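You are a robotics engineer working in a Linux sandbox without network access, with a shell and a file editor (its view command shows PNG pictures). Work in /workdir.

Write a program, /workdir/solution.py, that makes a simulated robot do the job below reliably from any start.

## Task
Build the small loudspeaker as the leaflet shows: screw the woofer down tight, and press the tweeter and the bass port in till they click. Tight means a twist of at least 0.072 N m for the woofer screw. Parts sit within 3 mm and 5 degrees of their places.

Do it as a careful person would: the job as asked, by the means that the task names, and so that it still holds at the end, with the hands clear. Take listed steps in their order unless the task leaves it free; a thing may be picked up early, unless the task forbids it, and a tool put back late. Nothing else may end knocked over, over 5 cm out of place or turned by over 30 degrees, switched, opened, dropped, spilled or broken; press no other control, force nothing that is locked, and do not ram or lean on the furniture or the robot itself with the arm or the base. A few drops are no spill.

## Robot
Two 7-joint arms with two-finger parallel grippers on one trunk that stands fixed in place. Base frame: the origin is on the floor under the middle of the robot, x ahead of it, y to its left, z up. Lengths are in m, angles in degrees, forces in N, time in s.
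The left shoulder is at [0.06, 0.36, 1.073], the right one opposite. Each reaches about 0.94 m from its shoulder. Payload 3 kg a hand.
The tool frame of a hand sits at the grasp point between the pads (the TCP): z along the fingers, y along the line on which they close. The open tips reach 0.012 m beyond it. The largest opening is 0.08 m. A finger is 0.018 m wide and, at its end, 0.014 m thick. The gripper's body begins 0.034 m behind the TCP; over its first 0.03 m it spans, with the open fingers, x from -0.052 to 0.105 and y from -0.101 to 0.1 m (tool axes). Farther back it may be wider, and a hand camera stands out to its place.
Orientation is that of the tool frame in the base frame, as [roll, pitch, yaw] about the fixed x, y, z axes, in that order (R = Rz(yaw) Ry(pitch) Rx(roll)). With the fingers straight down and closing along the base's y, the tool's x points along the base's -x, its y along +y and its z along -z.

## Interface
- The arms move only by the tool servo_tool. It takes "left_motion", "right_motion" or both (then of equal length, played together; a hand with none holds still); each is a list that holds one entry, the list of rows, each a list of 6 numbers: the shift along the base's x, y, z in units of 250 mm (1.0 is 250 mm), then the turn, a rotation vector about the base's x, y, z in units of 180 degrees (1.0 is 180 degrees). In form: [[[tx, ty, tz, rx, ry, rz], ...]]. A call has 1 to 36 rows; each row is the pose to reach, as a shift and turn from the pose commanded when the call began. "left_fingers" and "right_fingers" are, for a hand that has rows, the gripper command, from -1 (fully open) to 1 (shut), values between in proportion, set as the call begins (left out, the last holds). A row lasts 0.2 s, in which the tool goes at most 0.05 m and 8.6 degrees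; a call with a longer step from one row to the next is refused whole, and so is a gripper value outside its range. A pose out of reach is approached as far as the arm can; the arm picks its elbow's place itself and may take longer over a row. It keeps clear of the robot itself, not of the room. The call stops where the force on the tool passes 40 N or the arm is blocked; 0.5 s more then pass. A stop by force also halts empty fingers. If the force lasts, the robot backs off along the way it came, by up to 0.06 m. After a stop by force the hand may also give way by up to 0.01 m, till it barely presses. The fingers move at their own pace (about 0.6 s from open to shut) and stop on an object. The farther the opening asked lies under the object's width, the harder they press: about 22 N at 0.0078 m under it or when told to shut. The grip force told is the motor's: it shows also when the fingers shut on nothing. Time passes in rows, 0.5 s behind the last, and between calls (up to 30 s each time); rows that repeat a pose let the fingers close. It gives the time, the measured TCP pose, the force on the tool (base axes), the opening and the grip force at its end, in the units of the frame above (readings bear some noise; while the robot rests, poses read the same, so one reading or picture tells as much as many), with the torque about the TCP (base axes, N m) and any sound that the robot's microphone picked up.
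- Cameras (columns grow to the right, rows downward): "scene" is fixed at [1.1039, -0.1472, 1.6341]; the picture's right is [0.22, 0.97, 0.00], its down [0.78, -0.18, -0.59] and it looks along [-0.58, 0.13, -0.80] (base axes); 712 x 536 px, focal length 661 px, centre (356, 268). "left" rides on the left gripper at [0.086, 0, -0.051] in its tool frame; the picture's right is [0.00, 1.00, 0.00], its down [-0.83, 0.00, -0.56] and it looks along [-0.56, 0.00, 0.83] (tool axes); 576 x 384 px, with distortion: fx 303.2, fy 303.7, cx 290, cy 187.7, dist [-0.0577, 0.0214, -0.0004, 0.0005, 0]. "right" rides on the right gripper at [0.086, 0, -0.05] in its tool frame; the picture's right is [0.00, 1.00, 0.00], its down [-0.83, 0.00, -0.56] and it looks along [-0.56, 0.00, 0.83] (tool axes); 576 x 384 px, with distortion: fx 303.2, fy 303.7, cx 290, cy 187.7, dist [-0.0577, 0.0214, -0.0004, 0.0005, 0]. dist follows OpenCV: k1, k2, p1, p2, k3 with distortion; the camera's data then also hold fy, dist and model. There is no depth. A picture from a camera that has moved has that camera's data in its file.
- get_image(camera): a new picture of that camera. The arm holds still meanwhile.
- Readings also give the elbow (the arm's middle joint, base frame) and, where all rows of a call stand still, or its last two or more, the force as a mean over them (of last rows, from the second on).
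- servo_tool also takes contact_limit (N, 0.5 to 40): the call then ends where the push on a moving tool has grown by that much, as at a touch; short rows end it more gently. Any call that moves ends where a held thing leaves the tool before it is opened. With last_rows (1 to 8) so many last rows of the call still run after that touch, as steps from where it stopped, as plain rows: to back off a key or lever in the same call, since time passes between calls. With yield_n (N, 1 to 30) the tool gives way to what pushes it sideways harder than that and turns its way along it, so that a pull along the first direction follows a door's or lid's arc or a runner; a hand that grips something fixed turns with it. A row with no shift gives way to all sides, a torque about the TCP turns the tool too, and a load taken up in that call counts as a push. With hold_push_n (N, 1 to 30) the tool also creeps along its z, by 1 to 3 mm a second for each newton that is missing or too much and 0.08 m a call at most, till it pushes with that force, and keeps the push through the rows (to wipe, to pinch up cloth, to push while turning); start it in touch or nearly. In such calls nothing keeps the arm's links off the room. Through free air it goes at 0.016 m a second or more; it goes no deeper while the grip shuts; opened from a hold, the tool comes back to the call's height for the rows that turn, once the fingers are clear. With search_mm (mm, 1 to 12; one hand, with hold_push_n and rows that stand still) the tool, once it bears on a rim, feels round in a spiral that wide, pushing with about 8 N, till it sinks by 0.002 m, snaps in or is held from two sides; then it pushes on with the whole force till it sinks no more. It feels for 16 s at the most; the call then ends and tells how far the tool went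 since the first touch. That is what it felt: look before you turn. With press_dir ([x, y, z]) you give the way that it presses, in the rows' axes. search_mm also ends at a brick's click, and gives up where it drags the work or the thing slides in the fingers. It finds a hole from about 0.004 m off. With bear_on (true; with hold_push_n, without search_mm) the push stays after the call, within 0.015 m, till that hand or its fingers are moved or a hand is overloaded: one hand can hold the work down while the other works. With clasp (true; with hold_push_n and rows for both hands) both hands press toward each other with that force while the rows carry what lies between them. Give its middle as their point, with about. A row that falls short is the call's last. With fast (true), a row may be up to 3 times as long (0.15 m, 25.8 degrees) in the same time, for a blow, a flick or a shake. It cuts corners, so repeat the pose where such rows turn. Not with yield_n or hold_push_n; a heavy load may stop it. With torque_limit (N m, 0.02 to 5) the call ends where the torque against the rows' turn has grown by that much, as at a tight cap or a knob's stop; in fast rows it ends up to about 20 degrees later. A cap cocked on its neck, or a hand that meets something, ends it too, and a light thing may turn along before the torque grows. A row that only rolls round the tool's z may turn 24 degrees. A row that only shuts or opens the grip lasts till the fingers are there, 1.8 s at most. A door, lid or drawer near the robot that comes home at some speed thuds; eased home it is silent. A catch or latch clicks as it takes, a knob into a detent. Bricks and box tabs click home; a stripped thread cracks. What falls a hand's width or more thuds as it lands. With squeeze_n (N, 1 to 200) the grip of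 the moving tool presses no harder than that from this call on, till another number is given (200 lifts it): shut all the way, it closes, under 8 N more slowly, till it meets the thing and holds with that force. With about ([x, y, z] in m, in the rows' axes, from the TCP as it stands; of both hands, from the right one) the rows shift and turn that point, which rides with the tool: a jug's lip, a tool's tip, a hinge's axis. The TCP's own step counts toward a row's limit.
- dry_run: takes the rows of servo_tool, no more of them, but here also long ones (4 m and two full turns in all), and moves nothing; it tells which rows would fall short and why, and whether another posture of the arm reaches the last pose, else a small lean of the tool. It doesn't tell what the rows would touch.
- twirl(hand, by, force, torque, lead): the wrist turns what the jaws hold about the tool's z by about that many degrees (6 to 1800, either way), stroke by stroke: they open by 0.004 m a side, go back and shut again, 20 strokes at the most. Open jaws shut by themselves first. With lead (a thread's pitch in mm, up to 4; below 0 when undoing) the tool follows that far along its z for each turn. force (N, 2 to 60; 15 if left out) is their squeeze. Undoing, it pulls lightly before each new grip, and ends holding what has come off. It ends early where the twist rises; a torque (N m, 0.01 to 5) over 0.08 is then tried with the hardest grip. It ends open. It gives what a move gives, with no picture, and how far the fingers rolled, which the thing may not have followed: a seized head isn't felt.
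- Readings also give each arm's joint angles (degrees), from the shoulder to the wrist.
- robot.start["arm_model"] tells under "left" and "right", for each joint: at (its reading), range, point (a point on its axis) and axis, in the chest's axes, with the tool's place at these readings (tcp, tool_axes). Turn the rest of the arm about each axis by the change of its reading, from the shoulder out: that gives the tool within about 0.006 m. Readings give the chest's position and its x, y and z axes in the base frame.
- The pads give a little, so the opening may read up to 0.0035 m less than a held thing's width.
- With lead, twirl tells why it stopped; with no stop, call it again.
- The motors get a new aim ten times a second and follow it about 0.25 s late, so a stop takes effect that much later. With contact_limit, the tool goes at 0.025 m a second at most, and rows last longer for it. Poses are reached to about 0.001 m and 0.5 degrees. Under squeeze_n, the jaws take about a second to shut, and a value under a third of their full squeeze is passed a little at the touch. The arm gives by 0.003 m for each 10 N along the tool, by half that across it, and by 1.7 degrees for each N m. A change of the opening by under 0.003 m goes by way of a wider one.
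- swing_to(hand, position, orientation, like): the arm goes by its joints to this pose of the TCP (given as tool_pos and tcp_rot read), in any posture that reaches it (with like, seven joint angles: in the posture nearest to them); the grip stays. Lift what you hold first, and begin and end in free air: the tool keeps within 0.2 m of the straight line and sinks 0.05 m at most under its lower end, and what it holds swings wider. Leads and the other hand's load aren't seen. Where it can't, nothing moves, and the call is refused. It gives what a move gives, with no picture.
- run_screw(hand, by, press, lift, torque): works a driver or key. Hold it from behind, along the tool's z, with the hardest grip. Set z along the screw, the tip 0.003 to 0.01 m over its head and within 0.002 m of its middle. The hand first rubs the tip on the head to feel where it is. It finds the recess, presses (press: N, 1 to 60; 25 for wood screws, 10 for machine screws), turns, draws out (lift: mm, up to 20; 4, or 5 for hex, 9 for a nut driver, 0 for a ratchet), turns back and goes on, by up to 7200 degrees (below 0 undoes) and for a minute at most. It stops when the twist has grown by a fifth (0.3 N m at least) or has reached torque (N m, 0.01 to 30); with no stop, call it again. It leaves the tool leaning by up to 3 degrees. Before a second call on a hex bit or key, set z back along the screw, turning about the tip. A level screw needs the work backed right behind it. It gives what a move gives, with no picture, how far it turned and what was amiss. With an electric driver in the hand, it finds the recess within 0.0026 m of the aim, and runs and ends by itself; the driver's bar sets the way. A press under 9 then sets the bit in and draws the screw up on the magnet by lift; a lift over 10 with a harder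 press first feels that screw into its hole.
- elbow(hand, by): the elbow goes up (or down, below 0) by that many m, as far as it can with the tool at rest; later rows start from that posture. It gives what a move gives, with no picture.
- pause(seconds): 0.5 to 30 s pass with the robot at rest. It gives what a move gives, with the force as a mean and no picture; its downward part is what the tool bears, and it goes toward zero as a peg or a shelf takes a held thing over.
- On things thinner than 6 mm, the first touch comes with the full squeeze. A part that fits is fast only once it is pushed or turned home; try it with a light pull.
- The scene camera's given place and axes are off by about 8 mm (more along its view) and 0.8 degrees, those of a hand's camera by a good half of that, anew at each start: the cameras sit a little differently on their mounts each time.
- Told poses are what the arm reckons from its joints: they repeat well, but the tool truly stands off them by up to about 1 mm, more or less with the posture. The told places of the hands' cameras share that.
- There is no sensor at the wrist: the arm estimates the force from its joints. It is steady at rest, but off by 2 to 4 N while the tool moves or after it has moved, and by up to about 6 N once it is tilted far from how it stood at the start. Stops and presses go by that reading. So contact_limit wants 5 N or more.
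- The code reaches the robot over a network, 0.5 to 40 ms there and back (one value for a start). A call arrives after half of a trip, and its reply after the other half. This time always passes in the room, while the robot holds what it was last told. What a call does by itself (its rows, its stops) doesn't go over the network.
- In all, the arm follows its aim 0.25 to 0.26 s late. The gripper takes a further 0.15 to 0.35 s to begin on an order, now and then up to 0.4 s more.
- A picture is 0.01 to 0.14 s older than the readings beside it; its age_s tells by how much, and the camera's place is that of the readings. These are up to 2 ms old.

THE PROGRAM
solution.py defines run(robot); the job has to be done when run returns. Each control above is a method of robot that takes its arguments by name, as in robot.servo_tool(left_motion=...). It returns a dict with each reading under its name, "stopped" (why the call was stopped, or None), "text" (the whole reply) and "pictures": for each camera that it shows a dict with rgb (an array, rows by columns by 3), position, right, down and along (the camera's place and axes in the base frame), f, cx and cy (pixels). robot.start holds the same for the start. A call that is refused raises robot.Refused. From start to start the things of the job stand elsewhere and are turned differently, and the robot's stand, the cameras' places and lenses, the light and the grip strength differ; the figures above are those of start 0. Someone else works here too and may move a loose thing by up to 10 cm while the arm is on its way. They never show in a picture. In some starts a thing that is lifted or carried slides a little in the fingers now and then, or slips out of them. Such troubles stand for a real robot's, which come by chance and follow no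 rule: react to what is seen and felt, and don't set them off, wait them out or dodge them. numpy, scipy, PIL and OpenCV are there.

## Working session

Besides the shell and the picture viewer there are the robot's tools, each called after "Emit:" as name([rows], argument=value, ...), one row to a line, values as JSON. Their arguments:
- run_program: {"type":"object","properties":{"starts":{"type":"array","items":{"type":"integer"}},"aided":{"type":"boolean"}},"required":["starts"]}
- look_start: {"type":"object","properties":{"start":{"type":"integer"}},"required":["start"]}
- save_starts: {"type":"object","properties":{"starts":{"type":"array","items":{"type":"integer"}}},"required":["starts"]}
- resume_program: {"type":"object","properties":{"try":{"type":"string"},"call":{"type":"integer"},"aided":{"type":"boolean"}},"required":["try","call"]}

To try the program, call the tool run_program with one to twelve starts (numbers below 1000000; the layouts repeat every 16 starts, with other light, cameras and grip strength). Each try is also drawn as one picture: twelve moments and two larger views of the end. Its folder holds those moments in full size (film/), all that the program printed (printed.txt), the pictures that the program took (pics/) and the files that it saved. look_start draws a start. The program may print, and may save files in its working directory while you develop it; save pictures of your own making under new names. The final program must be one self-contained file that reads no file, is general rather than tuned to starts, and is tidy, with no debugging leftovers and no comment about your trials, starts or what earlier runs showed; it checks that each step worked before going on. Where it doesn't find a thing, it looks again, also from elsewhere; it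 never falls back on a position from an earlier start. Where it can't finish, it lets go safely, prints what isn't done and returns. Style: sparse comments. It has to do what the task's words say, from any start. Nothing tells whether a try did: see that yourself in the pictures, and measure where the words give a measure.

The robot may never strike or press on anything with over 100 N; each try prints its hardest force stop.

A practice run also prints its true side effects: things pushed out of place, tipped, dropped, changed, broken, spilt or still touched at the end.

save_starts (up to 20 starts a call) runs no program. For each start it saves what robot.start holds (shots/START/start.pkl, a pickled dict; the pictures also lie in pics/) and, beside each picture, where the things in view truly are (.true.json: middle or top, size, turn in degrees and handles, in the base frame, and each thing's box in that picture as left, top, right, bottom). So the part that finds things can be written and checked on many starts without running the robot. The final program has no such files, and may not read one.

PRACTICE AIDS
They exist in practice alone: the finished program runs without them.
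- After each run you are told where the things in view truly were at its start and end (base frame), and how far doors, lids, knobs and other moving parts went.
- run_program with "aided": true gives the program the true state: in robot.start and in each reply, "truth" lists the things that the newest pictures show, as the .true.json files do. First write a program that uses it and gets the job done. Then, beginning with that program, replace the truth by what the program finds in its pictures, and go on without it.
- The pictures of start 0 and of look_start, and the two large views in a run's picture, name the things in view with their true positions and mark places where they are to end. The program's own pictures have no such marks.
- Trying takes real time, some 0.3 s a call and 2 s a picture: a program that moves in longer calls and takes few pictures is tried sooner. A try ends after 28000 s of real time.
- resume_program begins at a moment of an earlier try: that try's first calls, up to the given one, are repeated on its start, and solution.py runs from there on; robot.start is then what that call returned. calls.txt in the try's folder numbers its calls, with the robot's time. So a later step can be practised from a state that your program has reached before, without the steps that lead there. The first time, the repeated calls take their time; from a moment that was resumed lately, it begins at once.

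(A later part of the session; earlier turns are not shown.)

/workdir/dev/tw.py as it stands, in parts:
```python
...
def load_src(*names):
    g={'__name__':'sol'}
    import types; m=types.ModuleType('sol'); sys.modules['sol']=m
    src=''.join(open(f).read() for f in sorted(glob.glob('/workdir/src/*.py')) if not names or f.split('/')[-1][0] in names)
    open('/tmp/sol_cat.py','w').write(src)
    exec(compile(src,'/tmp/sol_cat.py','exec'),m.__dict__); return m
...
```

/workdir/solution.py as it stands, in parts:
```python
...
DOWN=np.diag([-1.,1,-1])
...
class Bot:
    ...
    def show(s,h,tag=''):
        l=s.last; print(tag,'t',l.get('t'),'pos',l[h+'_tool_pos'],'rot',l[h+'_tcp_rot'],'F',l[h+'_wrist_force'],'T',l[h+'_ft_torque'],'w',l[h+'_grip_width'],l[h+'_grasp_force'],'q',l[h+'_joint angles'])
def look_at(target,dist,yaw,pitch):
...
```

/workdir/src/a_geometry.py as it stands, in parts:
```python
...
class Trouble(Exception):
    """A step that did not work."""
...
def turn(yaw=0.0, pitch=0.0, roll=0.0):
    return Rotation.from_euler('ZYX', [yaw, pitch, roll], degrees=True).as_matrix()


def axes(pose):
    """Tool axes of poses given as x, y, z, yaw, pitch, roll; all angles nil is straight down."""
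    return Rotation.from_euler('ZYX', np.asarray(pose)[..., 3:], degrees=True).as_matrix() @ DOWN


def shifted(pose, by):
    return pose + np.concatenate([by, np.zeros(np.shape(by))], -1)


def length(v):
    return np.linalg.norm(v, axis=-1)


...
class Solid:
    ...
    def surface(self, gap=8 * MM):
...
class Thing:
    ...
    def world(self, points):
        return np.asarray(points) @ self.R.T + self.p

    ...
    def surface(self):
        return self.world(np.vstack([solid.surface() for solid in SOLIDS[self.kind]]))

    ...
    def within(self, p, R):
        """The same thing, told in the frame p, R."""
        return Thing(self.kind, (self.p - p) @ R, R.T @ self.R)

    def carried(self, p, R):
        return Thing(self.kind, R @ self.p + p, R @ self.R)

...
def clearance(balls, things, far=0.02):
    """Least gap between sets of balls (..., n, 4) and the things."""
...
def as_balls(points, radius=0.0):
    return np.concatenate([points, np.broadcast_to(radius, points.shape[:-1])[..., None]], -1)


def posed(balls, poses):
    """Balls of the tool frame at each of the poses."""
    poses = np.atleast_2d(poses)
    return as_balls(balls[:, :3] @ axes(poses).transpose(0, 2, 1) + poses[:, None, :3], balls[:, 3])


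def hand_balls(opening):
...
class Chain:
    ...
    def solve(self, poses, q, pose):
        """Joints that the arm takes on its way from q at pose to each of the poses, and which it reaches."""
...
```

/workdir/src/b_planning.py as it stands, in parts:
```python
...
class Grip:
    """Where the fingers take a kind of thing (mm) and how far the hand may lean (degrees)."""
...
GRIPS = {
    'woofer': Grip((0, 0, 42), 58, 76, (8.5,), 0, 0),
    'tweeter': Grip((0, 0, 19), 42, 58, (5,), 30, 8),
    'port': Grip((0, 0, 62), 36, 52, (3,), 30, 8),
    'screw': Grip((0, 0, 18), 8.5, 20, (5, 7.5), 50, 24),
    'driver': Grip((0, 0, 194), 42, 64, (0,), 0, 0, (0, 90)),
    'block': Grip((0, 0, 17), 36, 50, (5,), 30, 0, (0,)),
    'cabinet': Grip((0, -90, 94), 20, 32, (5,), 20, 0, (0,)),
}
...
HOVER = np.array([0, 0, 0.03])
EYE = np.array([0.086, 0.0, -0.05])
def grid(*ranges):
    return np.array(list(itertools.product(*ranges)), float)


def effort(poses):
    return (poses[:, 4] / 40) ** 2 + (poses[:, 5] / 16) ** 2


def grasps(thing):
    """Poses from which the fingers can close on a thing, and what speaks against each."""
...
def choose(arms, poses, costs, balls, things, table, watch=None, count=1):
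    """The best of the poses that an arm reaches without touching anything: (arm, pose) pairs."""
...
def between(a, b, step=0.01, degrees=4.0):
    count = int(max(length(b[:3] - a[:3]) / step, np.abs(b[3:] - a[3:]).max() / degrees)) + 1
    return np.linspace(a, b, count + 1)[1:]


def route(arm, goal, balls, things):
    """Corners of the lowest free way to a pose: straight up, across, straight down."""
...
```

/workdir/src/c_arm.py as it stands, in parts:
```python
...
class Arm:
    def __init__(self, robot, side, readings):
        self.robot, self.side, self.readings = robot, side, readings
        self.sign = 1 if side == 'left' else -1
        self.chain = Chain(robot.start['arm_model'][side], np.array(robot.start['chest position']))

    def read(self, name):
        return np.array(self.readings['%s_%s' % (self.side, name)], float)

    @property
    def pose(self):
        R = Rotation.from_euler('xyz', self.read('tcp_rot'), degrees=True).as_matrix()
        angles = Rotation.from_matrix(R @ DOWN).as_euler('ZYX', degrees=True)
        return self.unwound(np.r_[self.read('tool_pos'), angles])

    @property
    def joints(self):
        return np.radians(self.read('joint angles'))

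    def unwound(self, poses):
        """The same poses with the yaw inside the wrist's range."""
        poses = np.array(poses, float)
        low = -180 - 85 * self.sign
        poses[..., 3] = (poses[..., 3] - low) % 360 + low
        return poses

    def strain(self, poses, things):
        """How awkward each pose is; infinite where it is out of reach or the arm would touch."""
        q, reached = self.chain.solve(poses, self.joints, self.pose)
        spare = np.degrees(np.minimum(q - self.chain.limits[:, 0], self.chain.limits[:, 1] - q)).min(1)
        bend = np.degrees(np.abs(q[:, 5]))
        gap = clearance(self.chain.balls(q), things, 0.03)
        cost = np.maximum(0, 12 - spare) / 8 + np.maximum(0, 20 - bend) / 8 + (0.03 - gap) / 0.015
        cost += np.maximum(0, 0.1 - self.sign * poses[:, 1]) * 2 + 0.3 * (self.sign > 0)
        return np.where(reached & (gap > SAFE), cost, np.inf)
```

```bash
cd /workdir; python - <<'EOF'
import re
p='src/b_planning.py'; s=open(p).read()
s=s.replace("'cabinet': Grip((0, -90, 94), 20, 32, (5,), 20, 0, (0,))","'cabinet': Grip((0, 89.7, 94), 20.5, 30, (3,), 20, 0, (0,))")
s=s.replace("np.abs(b[3:] - a[3:]).max() / degrees","length(b[3:] - a[3:]) / degrees")
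s+='''

def placings(held, pose, spot, yaws):
    """Tool poses that stand a held thing upright on a spot, turned to each of the yaws."""
    thing = held.carried(pose[:3], axes(pose))
    lean = np.cross(thing.R[:, 2], UP)
    level = Rotation.from_rotvec(lean / max(length(lean), 1e-9) * np.radians(thing.tilt)).as_matrix()
    upright = replace(thing, R=level @ thing.R)
    R = np.array([turn(yaw - upright.yaw) @ level @ axes(pose) for yaw in yaws])
    return np.c_[spot - R @ held.p, Rotation.from_matrix(R @ DOWN).as_euler('ZYX', degrees=True)]


def viewing(eye, yaw, pitch):
    """The tool pose that puts the hand's camera at a place."""
    pose = np.r_[eye, yaw, pitch, 0.0]
    return shifted(pose, -axes(pose) @ EYE)


def viewing_point(point, distance, yaw, pitch):
    along = axes([0, 0, 0, yaw, pitch, 0]) @ [-0.56, 0, 0.83]
    return viewing(point - distance * along, yaw, pitch)
'''
open(p,'w').write(s)
p='src/c_arm.py'; s=open(p).read()
s=s.replace("np.array(robot.start['chest position']))\n","np.array(robot.start['chest position']))\n        self.held = None\n")
s+='''
    @property
    def opening(self):
        return float(self.read('grip_width'))

    @property
    def load(self):
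        """What the hand holds, in the base frame."""
        return self.held.carried(self.pose[:3], axes(self.pose))

    def balls(self):
        return np.vstack([hand_balls(self.opening)] + ([as_balls(self.held.surface())] if self.held else []))

    def servo(self, poses, opening=None, **options):
        start, poses = self.pose, np.atleast_2d(poses)
        turns = Rotation.from_matrix(axes(poses) @ axes(start).T).as_rotvec() / np.pi
        options[self.side + '_motion'] = [np.c_[(poses[:, :3] - start[:3]) / 0.25, turns].tolist()]
        if opening is not None:
            options[self.side + '_fingers'] = float(np.clip(1 - opening / 0.04, -1, 1))
        reply = self.robot.servo_tool(**options)
        self.readings.update(reply)
        if self.held and (self.opening < 2 * MM or 'left the tool' in str(reply['stopped'])):
            kind, self.held = self.held.kind, None
            raise Trouble('the %s left the fingers' % kind)
        return reply

    def move(self, *corners, step=0.04, opening=None):
        rows, last = [], self.pose
        for corner in corners:
            if length(corner - last) > 1e-4:
                rows += [*between(last, corner, step, 6.3), corner]
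            last = corner
        rows = rows[:-1] or [last]
        for first in range(0, len(rows), 26):
            stopped = self.servo(rows[first:first + 26], opening)['stopped']
            if stopped:
                raise Trouble('the %s arm was stopped: %s' % (self.side, stopped))
        if length(self.pose[:3] - last[:3]) > 6 * MM or length(self.pose[3:] - last[3:]) > 4:
            raise Trouble('the %s arm fell short' % self.side)

    def rise(self, by, step=0.015):
        self.move(shifted(self.pose, UP * by), step=step)

    def feel(self, goal, step=1.2 * MM, limit=7.0):
        """Goes to a pose until something is in the way; tells whether it got there."""
        for _ in range(6):
            start = self.pose
            stopped = self.servo(between(start, goal, max(step, length(goal[:3] - start[:3]) / 34)),
                                 contact_limit=limit)['stopped']
            if self.pose[2] - goal[2] < 0.7 * MM:
                return True
            if not stopped or 'passed its limit' in stopped or start[2] - self.pose[2] < 0.4 * MM:
                break
        return False

    def fingers(self, opening):
        for _ in range(3):
            before = self.opening
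            self.servo([self.pose] * 5, opening)
            if abs(self.opening - opening) < MM or opening == 0 and self.read('grasp_force') > 12 \\
                    and abs(self.opening - before) < 0.5 * MM:
                break

    def picture(self):
        reply = self.robot.get_image(camera=self.side)
        self.readings.update(reply)
        return reply['pictures'][self.side]
'''
open(p,'w').write(s)
EOF
cat > src/e_job.py <<'EOF'


# ---------------------------------------------------------------- the job

SCREW_HOLES = grid((-31, 31), (-31, 31)) * MM
SEATS = {'woofer': (0, 0, 66), 'tweeter': (0, 67.5, 87), 'port': (0, -67.5, 40)}
FLANGE = 0.103
PARKED = {'left': [0.36, 0.30, 1.20, 0, 0, 0], 'right': [0.40, -0.40, 1.15, 0, 0, 0]}


class Job:
    def __init__(self, robot):
        self.robot = robot
        self.readings = dict(robot.start)
        self.arms = self.right, self.left = [Arm(robot, side, self.readings) for side in ('right', 'left')]
        self.eyes = Eyes(self)
        self.things = []
        self.filled = set()
        self.tight = set()
        self.fitted = set()
        self.displaced = {}

    def one(self, kind):
        found = [thing for thing in self.things if thing.kind == kind]
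        if not found:
            raise Trouble('the %s is not in sight' % kind)
        return found[0]

    def riders(self):
        """The parts that sit in the cabinet."""
        cabinet = self.one('cabinet')
        seats = [(kind, np.array(SEATS[kind]) * MM) for kind in self.fitted]
        seats += [('screw', np.r_[SCREW_HOLES[i], FLANGE - (0.016 if i in self.tight else 0.011)]) for i in self.filled]
        return [Thing(kind, cabinet.world(seat), cabinet.R) for kind, seat in seats]

    def obstacles(self, *without):
        things = [thing for thing in self.things if thing not in without and thing.kind != 'table']
        return things + (self.riders() if self.one('cabinet') not in without else [])

    def travel(self, arm, goal, opening=None):
        for other in self.arms:
            if other is not arm:
                self.park(other)
        self.go(arm, goal, opening)

    def go(self, arm, goal, opening=None):
        balls = arm.balls() if opening is None else np.vstack([arm.balls(), hand_balls(opening)])
        corners = route(arm, arm.unwound(goal), balls, self.obstacles() + [self.one('table')])
        arm.move(corners[0], step=0.02)
        arm.move(*corners[1:], step=0.025 if arm.held else 0.04, opening=opening)

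    def park(self, arm):
        if length(arm.pose[:3] - PARKED[arm.side][:3]) > 0.02:
            self.go(arm, np.array(PARKED[arm.side], float))

    # -------------------------------------------------------- looking round

    def overview(self):
        for arm in self.arms:
            arm.move(np.r_[arm.pose[:2], max(arm.pose[2], 1.08), arm.pose[3:]])
        self.left.move(np.array(PARKED['left'], float))
        self.right.move(viewing([0.46, -0.02, 1.22], 0, 20))
        self.eyes.find_cabinet(self.right)

    def survey(self):
        for arm in self.arms:
            middle = self.one('cabinet').p * [1, 1, 0]
            for x, y, yaw, pitch in ((-0.14, 0.11, 15, 15), (0.02, 0.17, 90, 20), (0.14, 0.13, 150, 35),
                                     (0.20, 0.02, 180, 42)):
                eye = middle + [x, y * arm.sign, 1.14]
                arm.move(viewing(eye, -arm.sign * yaw, pitch))
                self.eyes.add_view(arm)
            if arm is self.right:
                arm.move(np.array(PARKED['right'], float))
        self.eyes.map_things()

    def calibrate(self):
        top = self.one('cabinet').world([0, 0, 0.1])
        for arm in self.arms[::-1]:
            for yaw, pitch in ((170, 25), (90, -5), (0, 25), (-40, 0)):
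                turns = grid(range(-30, 31, 10), range(-10, 11, 5))
                poses = np.array([viewing_point(top, 0.17, -arm.sign * yaw + a, pitch + b) for a, b in turns])
                for _, pose in choose([arm], poses, length(turns / 20), arm.balls() + [0, 0, 0, 0.012],
                                      self.obstacles(), self.one('table')):
                    self.travel(arm, pose)
                    self.eyes.add_view(arm)
        self.eyes.calibrate()

    # -------------------------------------------------------- handling

    def ways_to_take(self, thing, without=(), count=1):
        grip = GRIPS[thing.kind]
        return choose(self.arms, *grasps(thing), hand_balls(grip.opening * MM), self.obstacles(thing, *without),
                      self.one('table'), thing.world(np.array(grip.point) * MM), count)

    def take(self, thing):
        grip = GRIPS[thing.kind]
        for _ in range(4):
            ways = self.ways_to_take(thing)
            if not ways:
                raise Trouble('no way to take the %s' % thing.kind)
            arm, pose = ways[0]
            self.travel(arm, shifted(pose, HOVER), grip.opening * MM)
            before = replace(thing)
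            self.eyes.locate(arm, thing)
            point = np.array(grip.point) * MM
            shift = thing.world(point) - before.world(point)
            if length(shift) < 4 * MM:
                break
        else:
            raise Trouble('the %s is not where it was seen' % thing.kind)
        pose = shifted(pose, shift)
        if not (arm.feel(shifted(pose, UP * 4 * MM), 4 * MM, 9) and arm.feel(pose, 2 * MM, 9)):
            raise Trouble('something is in the way at the %s' % thing.kind)
        arm.fingers(0)
        if not -4.5 * MM < arm.opening - grip.width * MM < 2 * MM:
            arm.fingers(grip.opening * MM)
            raise Trouble('the fingers missed the %s' % thing.kind)
        arm.held = thing.within(arm.pose[:3], axes(arm.pose))
        arm.held.p[1] -= arm.held.world(point)[1]
        if thing.kind != 'cabinet':
            self.things.remove(thing)
        return arm

    def release(self, arm):
        thing, arm.held = arm.load, None
        arm.fingers(min(0.08, arm.opening + 0.011))
        arm.rise(0.03, 0.01)
        return thing

    def way_to_place(self, arm, spot, yaws, lifts=(0,)):
        """The best pose to let go in, and how far above the spot the thing then is."""
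        balls = hand_balls(min(0.08, arm.opening + 0.011))
        for lift in lifts:
            poses = placings(arm.held, arm.pose, spot + UP * lift, yaws)
            ways = choose([arm], poses, np.zeros(len(poses)), balls - [0, 0, 0, 2.5 * MM], self.obstacles(),
                          replace(self.one('table'), p=self.one('table').p - UP * 2.5 * MM))
            if ways:
                return placings(arm.held, ways[0][1], spot, [arm.held.carried(np.zeros(3), axes(ways[0][1])).yaw])[0], lift
        raise Trouble('no way to place the %s' % arm.held.kind)

    def aim(self, arm, spot, yaw, hover):
        """Looks at the held thing and its place from close by; gives the pose that stands it there."""
        for _ in range(3):
            self.eyes.locate_held(arm)
            pose = arm.unwound(placings(arm.held, arm.pose, spot(), [yaw()])[0])
            if length(pose[:2] - arm.pose[:2]) < 3 * MM and abs(pose[2] + hover - arm.pose[2]) < 6 * MM:
                return pose
            self.go(arm, shifted(pose, UP * hover))
        raise Trouble('could not line up the %s' % arm.held.kind)

    def insert(self, arm, pose, rim, depth):
        """Lowers a held thing into a hole whose rim it meets that far above the pose."""
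        R = turn(pose[3])
        for x, y in ((0, 0), (1.3, 0), (-1.3, 0), (0, 1.3), (0, -1.3), (2.6, 0), (-2.6, 0), (1.5, 1.5), (-1.5, -1.5),
                     (1.5, -1.5), (-1.5, 1.5)):
            aside = shifted(pose, R @ [x * MM, y * MM, 0])
            arm.move(shifted(aside, UP * (rim + 5 * MM)), step=5 * MM)
            arm.move(shifted(aside, UP * (rim + 2 * MM)), step=2 * MM)
            if arm.feel(shifted(aside, UP * (rim - min(depth, 6 * MM)))):
                arm.feel(shifted(aside, UP * (rim - depth)), 3 * MM)
                return
        raise Trouble('the %s did not go in' % arm.held.kind)

    def fit(self, kind):
        arm = self.take(self.one(kind))
        cabinet = self.one('cabinet')
        seat = np.array(SEATS[kind]) * MM
        rim = 0.1 - seat[2]
        steps = range(0, 360, 90 if kind == 'woofer' else 15)
        pose, lift = self.way_to_place(arm, cabinet.world(seat), np.add(steps, cabinet.yaw), np.arange(0, 0.02, 2 * MM))
        offset = arm.held.carried(pose[:3], axes(pose)).yaw - cabinet.yaw
        self.travel(arm, shifted(pose, UP * (rim + 0.015)))
        pose = self.aim(arm, lambda: cabinet.world(seat), lambda: cabinet.yaw + offset, rim + 0.015)
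        self.insert(arm, pose, rim, rim - lift + (MM if lift == 0 else 0))
        self.release(arm)
        self.fitted.add(kind)
        return arm

    def press_home(self, arm, kind):
        cabinet = self.one('cabinet')
        top = cabinet.world(np.array(SEATS[kind]) * MM + UP * SOLIDS[kind][-1].surface()[:, 2].max())
        pose = np.r_[top + UP * 0.012, arm.unwound([0, 0, 0, cabinet.yaw - 90 * arm.sign, 0, 0])[3:]]
        self.travel(arm, shifted(pose, UP * 0.02), 0.022)
        self.eyes.locate(arm, cabinet)
        arm.feel(shifted(pose, UP * 5 * MM), 3 * MM)
        heard = False
        for _ in range(12):
            reply = arm.servo(np.linspace(arm.pose, shifted(arm.pose, -UP * 1.5 * MM), 4)[1:])
            heard = 'snap' in reply['text']
            if heard or reply['stopped'] or arm.read('wrist_force')[2] > 28:
                break
        arm.rise(0.03)
        if not heard:
            raise Trouble('the %s did not click' % kind)

    def set_screw(self, screw):
        arm = self.take(screw)
        cabinet = self.one('cabinet')
        hole = min(set(range(4)) - self.filled, key=lambda i: length(cabinet.world([*SCREW_HOLES[i], 0]) - screw.p))
        seat = np.r_[SCREW_HOLES[hole], FLANGE - 0.011]
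        pose, lift = self.way_to_place(arm, cabinet.world(seat), range(0, 360, 8), np.arange(2, 7) * MM)
        yaw = arm.held.carried(pose[:3], axes(pose)).yaw
        self.travel(arm, shifted(pose, UP * 0.024))
        pose = self.aim(arm, lambda: cabinet.world(seat), lambda: yaw, 0.024)
        self.insert(arm, pose, 0.011, 0.011 - lift)
        self.release(arm)
        self.eyes.screw_height(arm, hole)
        self.filled.add(hole)

    def make_room(self, target):
        """Moves the one neighbour that keeps the hand from a thing."""
        for mover in [thing for kind in ('cabinet', 'port', 'tweeter', 'block') for thing in self.things
                      if thing.kind == kind and thing is not target]:
            ways = self.ways_to_take(target, [mover], 60)
            if not ways:
                continue
            hand = hand_balls(GRIPS[target.kind].opening * MM)
            balls = np.array([posed(hand, pose)[0] for _, pose in ways])
            others = self.obstacles(mover)
            dragged = mover.kind == 'cabinet'
            reach = range(-60, 61, 10) if dragged else range(-150, 151, 15)
            moves = grid(reach, reach, (0, -12, 12) if dragged else (0,))
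            floor = cv2.convexHull(np.float32([t.p[:2] for t in self.things if t.kind not in ('table', 'wall')]))
            for x, y, angle in moves[np.argsort(length(moves * [1, 1, 2]), kind='stable')]:
                goal = Thing(mover.kind, mover.p + [x * MM, y * MM, 0], turn(angle) @ mover.R)
                if not dragged and cv2.pointPolygonTest(floor, tuple(goal.p[:2]), False) < 0:
                    continue
                if clearance(balls, [goal]).max() < 0.012:
                    continue
                shares = np.linspace(0.15, 1, 6) if dragged else [1.0]
                steps = [Thing(mover.kind, mover.p + share * (goal.p - mover.p), turn(share * angle) @ mover.R)
                         for share in shares]
                gaps = clearance(as_balls(np.array([step.surface() for step in steps])), others)
                if gaps.min() > 8 * MM and (dragged or self.ways_to_take(goal, [mover])) and self.ways_to_take(mover):
                    print('moving', mover.kind, x, y, angle)
                    self.displaced[mover.kind] = self.displaced.get(mover.kind, 0) + goal.p - mover.p
                    return self.shift(mover, goal)
        raise Trouble('no room to take the %s' % target.kind)

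    def shift(self, thing, goal):
        arm = self.take(thing)
        pose = arm.unwound(placings(arm.held, arm.pose, goal.p, [goal.yaw])[0])
        if thing.kind == 'cabinet':
            arm.move(pose, step=4 * MM)
            thing.p, thing.R = goal.p, goal.R
            arm.held = None
            arm.fingers(GRIPS['cabinet'].opening * MM)
            arm.rise(0.04, 0.01)
        else:
            self.travel(arm, shifted(pose, UP * 0.015))
            arm.feel(pose, 2 * MM)
            thing = self.release(arm)
            self.things.append(thing)
        self.eyes.locate(arm, thing)

    def set_screws(self):
        while len(self.filled) < 4:
            screws = [thing for thing in self.things if thing.kind == 'screw']
            if not screws:
                raise Trouble('a screw is not in sight')
            free = [(effort(ways[0][1][None])[0], i) for i, ways in enumerate(map(self.ways_to_take, screws)) if ways]
            if free:
                self.set_screw(screws[min(free)[1]])
            else:
                for screw in screws:
                    try:
                        self.make_room(screw)
                        break
                    except Trouble:
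                        if screw is screws[-1]:
                            raise

    def drive(self, arm, hole):
        cabinet = self.one('cabinet')
        recess = np.r_[SCREW_HOLES[hole], FLANGE + 0.009]
        pose, _ = self.way_to_place(arm, cabinet.world(recess), range(0, 360, 15))
        yaw = arm.held.carried(pose[:3], axes(pose)).yaw
        self.travel(arm, shifted(pose, UP * 0.014))
        pose = self.aim(arm, lambda: cabinet.world(recess), lambda: yaw, 0.014)
        arm.move(shifted(pose, UP * 3 * MM), step=3 * MM)
        arm.feel(shifted(pose, -UP * 6 * MM), limit=6)
        start = arm.pose
        track = []
        for count in range(24):
            reply = arm.servo([arm.pose] * 2, hold_push_n=12)
            track.append(arm.pose[2])
            print('   ', count, np.round((pose[2] - arm.pose[2]) * 1000, 1), np.round(arm.pose[3:] - start[3:], 1), arm.read('wrist_force'), arm.read('ft_torque')[2], self.eyes.screw_yaw(hole))
            if reply['stopped'] or len(track) > 3 and track[-3] - track[-1] < 0.3 * MM:
                break
        arm.rise(0.02)
        self.tight.add(hole)

    def drive_screws(self):
        driver = self.one('driver')
        home = driver.within(self.one('stand').p, self.one('stand').R)
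        arm = self.take(driver)
        arm.rise(0.08)
        for hole in (0, 3, 1, 2):
            self.drive(arm, hole)
        stand = self.one('stand')
        pose, _ = self.way_to_place(arm, stand.world(home.p), [stand.yaw + home.yaw])
        self.travel(arm, shifted(pose, UP * 0.08))
        pose = self.aim(arm, lambda: stand.world(home.p), lambda: stand.yaw + home.yaw, 0.08)
        self.insert(arm, pose, 0.064, 0.064)
        self.things.append(self.release(arm))

    def build(self):
        self.overview()
        self.survey()
        self.calibrate()
        self.fit('woofer')
        self.set_screws()
        self.drive_screws()
        for kind in ('tweeter', 'port'):
            self.press_home(self.fit(kind), kind)
        for arm in self.arms:
            self.park(arm)


def run(robot):
    Job(robot).build()
EOF
cat > dev/aided_eyes.py <<'EOF'


KIND={'loudspeaker cabinet':'cabinet','woofer':'woofer','tweeter':'tweeter','bass port':'port','woofer screw':'screw','yellow screwdriver block':'stand','woofer screw block':'block','cross screwdriver':'hand driver','loudspeaker leaflet':'leaflet','electric cross screwdriver':'driver','valve rack':'rack'}
MID={'cabinet':.05,'woofer':.023,'tweeter':.0125,'port':.0325,'screw':.01,'stand':.035,'block':.012,'hand driver':.015,'leaflet':.133,'driver':.153,'rack':.013}
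class Eyes:
    def __init__(s,job): s.job=job; s.seen=[]
    def truth(s):
        out=[]
        for t in s.job.readings['truth']:
            k=KIND.get(t['name'])
            if not k: continue
            p=np.array(t['centre'])-UP*MID[k]; R=turn(t['yaw'])
            if abs(p[2]-.73)<.0011: p[2]=.73
            if k=='driver':
                sh=[x for x in s.job.readings['truth'] if x['name'].endswith('shaft')]
                if sh: p=np.array(sh[0]['pivot'])
            if k=='hand driver': p=p-R[:,0]*0.048
            if k=='leaflet':
                out.append(Thing('wall',p+[0,0.15,0])); p=p-R[:,1]*0.0965; R=R@turn(0,0,60)
            th=Thing(k,p,R); th.true_tilt=t.get('tilt',0); out.append(th)
        return out
    def add_view(s,arm):
        arm.picture()
        for t in s.truth():
            if not any(o.kind==t.kind and length(o.p-t.p)<0.01 for o in s.seen): s.seen.append(t)
    def find_cabinet(s,arm):
        s.add_view(arm); s.job.things=[t for t in s.seen if t.kind=='cabinet']
    def map_things(s): s.job.things=s.seen+[Thing('table',np.array([1.025,0,.73]))]; print([t.kind for t in s.seen])
    def calibrate(s): pass
    def update(s,thing):
        c=[t for t in s.truth() if t.kind==thing.kind]
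        if not c: print('not in truth',thing.kind); return
        t=min(c,key=lambda t:length(t.p-thing.p))
        if length(t.p-thing.p)>0.003 or t.true_tilt>3: print('!! CHANGED',thing.kind,thing.p.round(4),'->',t.p.round(4),'tilt',t.true_tilt,'t',s.job.readings['t'])
        if t.true_tilt>20: raise Trouble('fallen '+thing.kind)
        if length(t.p-thing.p)>0.0012 or thing.kind=='cabinet' and abs(t.yaw-thing.yaw)>0.7: thing.p,thing.R=t.p,t.R
    def locate(s,arm,thing):
        arm.picture(); s.update(thing)
        for o in s.job.things:
            if o is not thing and o.kind not in ('screw','table','wall') and any(t.kind==o.kind for t in s.truth()): s.update(o)
    def locate_held(s,arm):
        s.locate(arm,s.job.one('cabinet')); t=arm.load; R=t.R; s.update(t); t.R=R if t.kind!='woofer' else t.R
        arm.held=t.within(arm.pose[:3],axes(arm.pose))
    def screw_near(s,hole):
        P=s.job.one('cabinet').world([*SCREW_HOLES[hole],.1])
        return [t for t in s.job.readings['truth'] if t['name']=='woofer screw' and length(t['centre']-P)<0.015]
    def screw_height(s,arm,hole):
        arm.picture(); print('screw in hole',hole,[(t['centre'],t['tilt']) for t in s.screw_near(hole)])
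    def screw_yaw(s,hole): return [(t['centre'][2],t['yaw']) for t in s.screw_near(hole)]
EOF
cat > dev/harness.py <<'EOF'


import pickle, sys, traceback
class Recorder:
    def __init__(s,robot): s._r=robot; s.start=robot.start; s.Refused=robot.Refused; s.n=0; s.k=0; s.job=None
    def __getattr__(s,name):
        f=getattr(s._r,name)
        def call(**kw):
            o=f(**kw); s.k+=1
            fr=sys._getframe(1); names=[]
            while fr and fr.f_code.co_name!='run': names.append(fr.f_code.co_name); fr=fr.f_back
            tag='<'.join(n for n in names if n not in('servo','picture','build'))
            extra=[x[:110] for x in o['text'].split('\n') if x.startswith(('heard','stopped','row','left hand','right hand')) or 'short' in x]
            side='left' if 'left_motion' in kw else 'right'
            if name=='get_image':
                s.n+=1; j=s.job
                pickle.dump({'pic':o['pictures'][kw['camera']],'side':kw['camera'],'tag':tag,'call':s.k,'last':{k:v for k,v in o.items() if k!='pictures'},
                    'things':[(t.kind,t.p,t.R) for t in j.things],'held':[(a.held.kind,a.held.p,a.held.R) if a.held else None for a in j.arms],'state':(set(j.filled),set(j.tight),set(j.fitted))},open('p%03d.pkl'%s.n,'wb'))
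                LOG.write('%d pic %d %s %s\n'%(s.k,s.n,kw['camera'],tag))
            else: LOG.write('%d t%s %s %s %s %s w%s F%s q%s %s\n'%(s.k,o['t'],side[0],tag,o[side+'_tool_pos'],o[side+'_tcp_rot'],o[side+'_grip_width'],o[side+'_wrist_force'],[round(x) for x in o[side+'_joint angles']],extra or ''))
            if extra and 'as much as was asked' not in ' '.join(extra) or any('heard' in x for x in extra): print('  call',s.k,tag,extra)
            LOG.flush()
            return o
        return call
def run(robot):
    global LOG
    LOG=open('log.txt','w'); rec=Recorder(robot); job=rec.job=Job(rec)
    try: job.build()
    except Trouble as e:
        print('TROUBLE',e,'call',rec.k); print(''.join(traceback.format_tb(e.__traceback__)[-4:])[-500:])
        rec.get_image(camera='scene')
EOF
cat > mk.sh <<'EOF'
#!/bin/bash
cd /workdir
case $1 in
 aided) cat src/[abc]_*.py dev/aided_eyes.py src/e_*.py dev/harness.py > solution.py;;
 dev) cat src/*.py dev/harness.py > solution.py;;
 final) cat src/*.py > solution.py;;
esac
python -m py_compile solution.py && wc -l solution.py
EOF
chmod +x mk.sh; ./mk.sh aided
```

```text
837 solution.py
```

Emit:
run_program(starts=[0], aided=true)

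```text
start 0: the program ran to its end; ended at 46 s after 36 calls; force stops 0; side effects: none; picture: runs/027_start0/film.png
truly, at the start (base frame, m): loudspeaker cabinet middle [0.555, -0.012, 0.78], turned 0.0 degrees; woofer middle [0.404, -0.02, 0.753], turned 114.0 degrees; woofer screw middle [0.566, -0.139, 0.74], turned 154.0 degrees; woofer screw middle [0.489, 0.136, 0.74], turned -74.0 degrees; woofer screw middle [0.629, 0.003, 0.74], turned 1.0 degrees; woofer screw middle [0.482, -0.067, 0.74], turned -170.0 degrees; tweeter middle [0.394, 0.14, 0.742], turned 108.0 degrees; bass port middle [0.421, 0.076, 0.762], turned 168.0 degrees; loudspeaker leaflet middle [0.674, 0.306, 0.863], turned 15.0 degrees; electric cross screwdriver middle [0.764, 0.071, 0.889], turned 26.0 degrees; way bar (green end pushed in: it drives in; red: o middle [0.767, 0.066, 0.838], slid to 0.005 (shut -0.005, open 0.005); electric cross screwdriver shaft middle [0.764, 0.071, 0.785], turned to -0.0 degrees (shut 0.0, open 360.0); yellow screwdriver block middle [0.764, 0.071, 0.765], turned 26.0 degrees; cross screwdriver middle [0.756, -0.103, 0.745], turned 2.0 degrees; woofer screw block middle [0.715, -0.027, 0.742], turned 0.0 degrees
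truly, at the end (base frame, m): loudspeaker cabinet middle [0.555, -0.012, 0.78], turned 0.0 degrees; woofer middle [0.404, -0.02, 0.753], turned 114.0 degrees; woofer screw middle [0.566, -0.139, 0.74], turned 154.0 degrees; woofer screw middle [0.489, 0.136, 0.74], turned -74.0 degrees; woofer screw middle [0.629, 0.003, 0.74], turned 1.0 degrees; woofer screw middle [0.482, -0.067, 0.74], turned -170.0 degrees; tweeter middle [0.394, 0.14, 0.742], turned 108.0 degrees; bass port middle [0.421, 0.076, 0.762], turned 168.0 degrees; electric cross screwdriver middle [0.764, 0.071, 0.889], turned 26.0 degrees; woofer screw block middle [0.715, -0.027, 0.742], turned 0.0 degrees; way bar (green end pushed in: it drives in; red: o middle [0.767, 0.066, 0.838], slid to 0.005 (shut -0.005, open 0.005); electric cross screwdriver shaft middle [0.764, 0.071, 0.785], turned to -0.0 degrees (shut 0.0, open 360.0); cross screwdriver middle [0.756, -0.103, 0.745], turned 2.0 degrees; yellow screwdriver block middle [0.764, 0.071, 0.765], turned 26.0 degrees; loudspeaker leaflet middle [0.674, 0.306, 0.863], turned 15.0 degrees; power valve middle [0.899, -0.012, 0.804], turned -130.0 degrees
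truly, parts that move: way bar (green end pushed in: it drives in; red: o slides from -5 (shut) to 5 (open) mm: 5 at the start, 5 to 5 on the way, 5 at the end; electric cross screwdriver shaft turns from 0 (shut) to 360 (open) degrees: -0 at the start, -0 to -0 on the way, -0 at the end
['cabinet', 'woofer', 'screw', 'screw', 'screw', 'screw', 'tweeter', 'port', 'driver', 'block', 'hand driver', 'stand', 'wall', 'leaflet']
TROUBLE no free way for the left arm call 35
  File "solution.py", line 527, in travel
    self.park(other)
    ~~~~~~~~~^^^^^^^
  File "solution.py", line 538, in park
    self.go(arm, np.array(PARKED[arm.side], float))
    ~~~~~~~^^^^^^^^^^^^^^^^^^^^^^^^^^^^^^^^^^^^^^^^
  File "solution.py", line 532, in go
    corners = route(arm, arm.unwound(goal), balls, self.obstacles() + [self.one('table')])
  File "solution.py", line 307, in route
    raise Trouble('no free way for the %s arm' % arm.side)
```

```bash
cd /workdir; sed -i "s/out.append(Thing('wall',p+\[0,0.15,0\]))/out.append(Thing('wall',np.r_[p[0],max(p[1]+0.15,0.51),p[2]]))/" dev/aided_eyes.py
cat > dev/fake.py <<'EOF'
# kinematic stand-in for the robot: checks planning only
import sys,traceback; sys.path.insert(0,'/workdir/dev')
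from tw import *
S=load_src('a','b','c','e'); Rot=S.Rotation
class Eyes:
    def __init__(s,job): s.job=job
    def find_cabinet(s,arm): s.job.things=[t for t in W if t.kind=='cabinet']
    def map_things(s): s.job.things=list(W)
    def __getattr__(s,n): return lambda *a,**k: None
S.Eyes=Eyes
class Fake:
    def __init__(s,n):
        s.start=pickle.load(open(f'/workdir/shots/{n}/start.pkl','rb')); s.n=0; s.worst={}
    def servo_tool(s,**kw):
        s.n+=1; side='left' if 'left_motion' in kw else 'right'; arm=getattr(s.job,side)
        p0=arm.pose; q=arm.joints; last=p0; out={'stopped':None,'text':'snap'}
        for row in np.array(kw[side+'_motion'][0]):
            R=Rot.from_rotvec(row[3:]*np.pi).as_matrix()@S.axes(p0); pose=arm.unwound(np.r_[p0[:3]+row[:3]*.25,Rot.from_matrix(R@S.DOWN).as_euler('ZYX',degrees=True)])
            assert np.linalg.norm(pose[:3]-last[:3])<=0.05 and np.degrees(Rot.from_matrix(R@S.axes(last).T).magnitude())<=8.6
            if np.abs(pose-last).max()>1e-6:
                qq,ok=arm.chain.solve(pose[None],q,last); q=qq[0]
                if not ok[0]: s.worst[sys._getframe(3).f_code.co_name]=(side,pose.round(2).tolist())
            last=pose
        out[side+'_tool_pos']=last[:3]; out[side+'_tcp_rot']=Rot.from_matrix(S.axes(last)).as_euler('xyz',degrees=True); out[side+'_joint angles']=np.degrees(q)
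        if side+'_fingers' in kw:
            w=(1-kw[side+'_fingers'])*0.04
            if w==0:
                f=sys._getframe(3); w=S.GRIPS[f.f_locals['thing'].kind].width/1000; print(side[0]+':'+f.f_locals['thing'].kind,last[3:].round().astype(int).tolist(),end=' ')
            out[side+'_grip_width']=w; out[side+'_grasp_force']=20
        return out
for n in map(int,sys.argv[1:]) if len(sys.argv)>1 else range(16):
    W=world(S,n)
    for t in W:
        if t.kind=='wall': t.p[1]=max(t.p[1],0.51)
    r=Fake(n); r.job=S.Job(r); t0=time.time(); r.job.drive=lambda arm,hole,j=r.job: j.travel(arm,S.shifted(j.way_to_place(arm,j.one('cabinet').world([*S.SCREW_HOLES[hole],.112]),range(0,360,15))[0],S.UP*0.014))
    print('\n==',n,end=' ')
    try: r.job.build()
    except S.Trouble as e: print('TROUBLE',e,[f.name for f in traceback.extract_tb(e.__traceback__)][2:])
    print('calls',r.n,'time',round(time.time()-t0),r.worst,flush=True)
EOF
python dev/fake.py 0 1 2 3 4 5 6 7 > /tmp/f1.txt 2>&1 & python dev/fake.py 8 9 10 11 12 13 14 15 > /tmp/f2.txt 2>&1; wait; cat /tmp/f1.txt /tmp/f2.txt
```

```text
== 0 TROUBLE no free way for the left arm ['calibrate', 'travel', 'park', 'go', 'route']
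calls 22 time 2 {}

== 1 TROUBLE no free way for the left arm ['calibrate', 'travel', 'park', 'go', 'route']
calls 22 time 2 {}

== 2 TROUBLE no free way for the left arm ['calibrate', 'travel', 'park', 'go', 'route']
calls 22 time 2 {}

== 3 TROUBLE no free way for the left arm ['calibrate', 'travel', 'park', 'go', 'route']
calls 22 time 2 {}

== 4 TROUBLE no free way for the left arm ['calibrate', 'travel', 'park', 'go', 'route']
calls 22 time 2 {}

== 5 r:woofer [-44, 0, 0] r:woofer [-44, 0, 0] l:screw [88, 25, -8] l:screw [88, 25, -8] l:screw [-163, -15, 16] l:screw [-163, -15, 16] moving port 45.0 60.0 0.0
r:port [-5, 0, 0] r:port [-5, 0, 0] l:screw [-158, 45, 0] l:screw [-158, 45, 0] TROUBLE no room to take the screw ['set_screws', 'make_room']
calls 108 time 11 {}

== 6 r:woofer [-28, 0, 0] r:woofer [-28, 0, 0] r:screw [-67, 0, 0] r:screw [-67, 0, 0] l:screw [-61, 5, 0] l:screw [-61, 5, 0] l:screw [-144, 35, 0] l:screw [-144, 35, 0] TROUBLE no free way for the left arm ['set_screws', 'set_screw', 'take', 'travel', 'park', 'go', 'route']
calls 92 time 7 {}

== 7 r:woofer [-19, 0, 0] r:woofer [-19, 0, 0] r:screw [-71, 25, 0] r:screw [-71, 25, 0] r:screw [-87, 40, 0] r:screw [-87, 40, 0] l:screw [33, 25, -16] l:screw [33, 25, -16] l:screw [-11, -25, 24] l:screw [-11, -25, 24] l:driver [-84, 0, 0] l:driver [-84, 0, 0] TROUBLE no free way for the left arm ['fit', 'take', 'travel', 'go', 'route']
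calls 131 time 9 {}

== 8 TROUBLE no free way for the left arm ['calibrate', 'travel', 'park', 'go', 'route']
calls 22 time 2 {}

== 9 TROUBLE no free way for the left arm ['calibrate', 'travel', 'park', 'go', 'route']
calls 22 time 2 {}

== 10 r:woofer [-45, 0, 0] r:woofer [-45, 0, 0] r:screw [13, -10, -8] r:screw [13, -10, -8] moving port 45.0 60.0 0.0
r:port [230, 0, 0] r:port [230, 0, 0] r:screw [30, -25, 0] r:screw [30, -25, 0] moving cabinet -30.0 -60.0 -12.0
l:cabinet [4, 0, 0] l:cabinet [4, 0, 0] r:screw [204, -15, 0] r:screw [204, -15, 0] TROUBLE no room to take the screw ['set_screws', 'make_room']
calls 116 time 12 {}

== 11 TROUBLE no free way for the left arm ['calibrate', 'travel', 'park', 'go', 'route']
calls 22 time 2 {}

== 12 TROUBLE no free way for the left arm ['calibrate', 'travel', 'park', 'go', 'route']
calls 22 time 2 {}

== 13 TROUBLE no free way for the left arm ['fit', 'take', 'travel', 'go', 'route']
calls 35 time 3 {}

== 14 TROUBLE no free way for the left arm ['calibrate', 'travel', 'park', 'go', 'route']
calls 22 time 2 {}

== 15 TROUBLE no free way for the left arm ['calibrate', 'travel', 'park', 'go', 'route']
calls 22 time 2 {}
```

```bash
cd /workdir; grep -v " pic " runs/027_start0/log.txt | cut -c1-190
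```

```text
1 t1.2 r move<overview [0.484, -0.1764, 1.0852] [180.0, 0.0, 180.0] w0.08 F[-0.1, 0.8, 0.2] q[15, -16, 8, 133, 2, 62, 22] 
2 t1.9 l move<overview [0.5216, 0.2469, 1.0802] [180.0, 0.1, -180.0] w0.08 F[0.2, -1.1, 0.3] q[8, -13, 6, 132, 2, 61, 13] 
3 t3.6 l move<overview [0.3598, 0.3, 1.1995] [-179.9, 0.2, 179.9] w0.08 F[0.1, -1.2, 0.0] q[8, -46, 3, 140, 2, 86, 9] 
4 t5.2 r move<overview [0.5228, -0.0198, 1.1442] [-179.8, -19.7, -179.9] w0.08 F[3.1, -0.2, 0.6] q[20, 14, 14, 88, 8, 95, 34] 
6 t6.3 r move<survey [0.4835, -0.1037, 1.0691] [179.6, -15.5, -165.0] w0.08 F[1.3, 0.6, 1.1] q[17, 0, 12, 117, 4, 78, 13] 
8 t9.3 r move<survey [0.5752, -0.1184, 1.0631] [-179.9, -19.8, -90.0] w0.08 F[2.0, -0.3, -0.2] q[17, 10, 15, 106, -20, 76, -51] 
10 t11.9 r move<survey [0.6582, -0.1204, 1.0499] [-179.8, -34.9, -30.2] w0.08 F[1.3, 0.7, 1.6] q[13, 11, 14, 114, -47, 45, -92] 
12 t13.4 r move<survey [0.7243, -0.0324, 1.0458] [179.8, -42.0, 0.2] w0.08 F[1.5, 1.8, 0.6] q[13, 24, 16, 102, -58, 27, -109] 
14 t19.1 r move<survey [0.4435, -0.3513, 1.1355] [179.8, -5.5, -156.1] w0.08 F[1.6, 1.4, -1.3] q[0, -28, 2, 136, -1, 77, -22] 
15 t20.4 r move<survey [0.4001, -0.3998, 1.1495] [-179.9, -0.2, 179.9] w0.08 F[1.4, -0.3, 0.4] q[-7, -40, 0, 144, 0, 76, -7] 
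16 t23.4 l move<survey [0.4821, 0.0793, 1.0691] [-180.0, -15.2, 165.3] w0.08 F[0.5, -0.3, 0.5] q[16, 2, 16, 114, 4, 78, 16] 
18 t27.0 l move<survey [0.5756, 0.0949, 1.064] [-180.0, -20.1, 89.7] w0.08 F[-0.5, -1.0, 1.4] q[15, 13, 19, 103, -21, 78, -49] 
20 t29.5 l move<survey [0.6585, 0.0975, 1.0492] [180.0, -34.6, 29.9] w0.08 F[-1.0, -2.9, 1.6] q[11, 13, 19, 111, -48, 48, -90] 
22 t31.2 l move<survey [0.7242, 0.0077, 1.0456] [-180.0, -42.0, 0.0] w0.08 F[0.8, -3.5, 1.1] q[12, 26, 19, 99, -60, 30, -107] 
24 t31.9 l move<go<travel<calibrate [0.7242, 0.0075, 1.046] [179.9, -42.1, 0.2] w0.08 F[0.6, -3.1, 0.7] q[12, 26, 19, 99, -60, 30, -107] 
25 t33.8 l move<go<travel<calibrate [0.525, -0.0173, 0.9161] [-179.8, -25.2, 10.1] w0.08 F[0.5, -2.6, 2.0] q[18, 18, 24, 124, -53, 34, -87] 
27 t34.5 l move<go<travel<calibrate [0.5253, -0.0172, 0.9161] [-179.7, -25.1, 10.0] w0.08 F[0.1, -2.5, 1.7] q[18, 18, 24, 124, -53, 34, -87] 
28 t37.8 l move<go<travel<calibrate [0.5555, 0.0052, 0.9197] [179.6, 4.9, 90.2] w0.08 F[-0.3, -0.8, 0.7] q[11, 22, 25, 116, -8, 41, -50] 
30 t38.5 l move<go<travel<calibrate [0.5554, 0.0051, 0.9197] [179.6, 4.8, 90.0] w0.08 F[0.2, -1.3, 0.6] q[11, 22, 25, 116, -8, 41, -50] 
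31 t42.2 l move<go<travel<calibrate [0.5852, -0.0121, 0.9164] [-179.7, -24.8, -180.0] w0.08 F[1.0, -0.5, 1.3] q[23, 39, 11, 83, 7, 79, 31] 
33 t43.0 l move<go<travel<calibrate [0.5852, -0.012, 0.9168] [-179.7, -24.7, 179.8] w0.08 F[1.1, -0.5, 1.2] q[23, 39, 11, 83, 7, 79, 30] 
34 t45.2 l move<go<travel<calibrate [0.5472, -0.0181, 0.9219] [-179.8, 0.0, -139.8] w0.08 F[0.6, -1.2, 1.1] q[36, 22, 1, 112, -1, 46, 78] 
```

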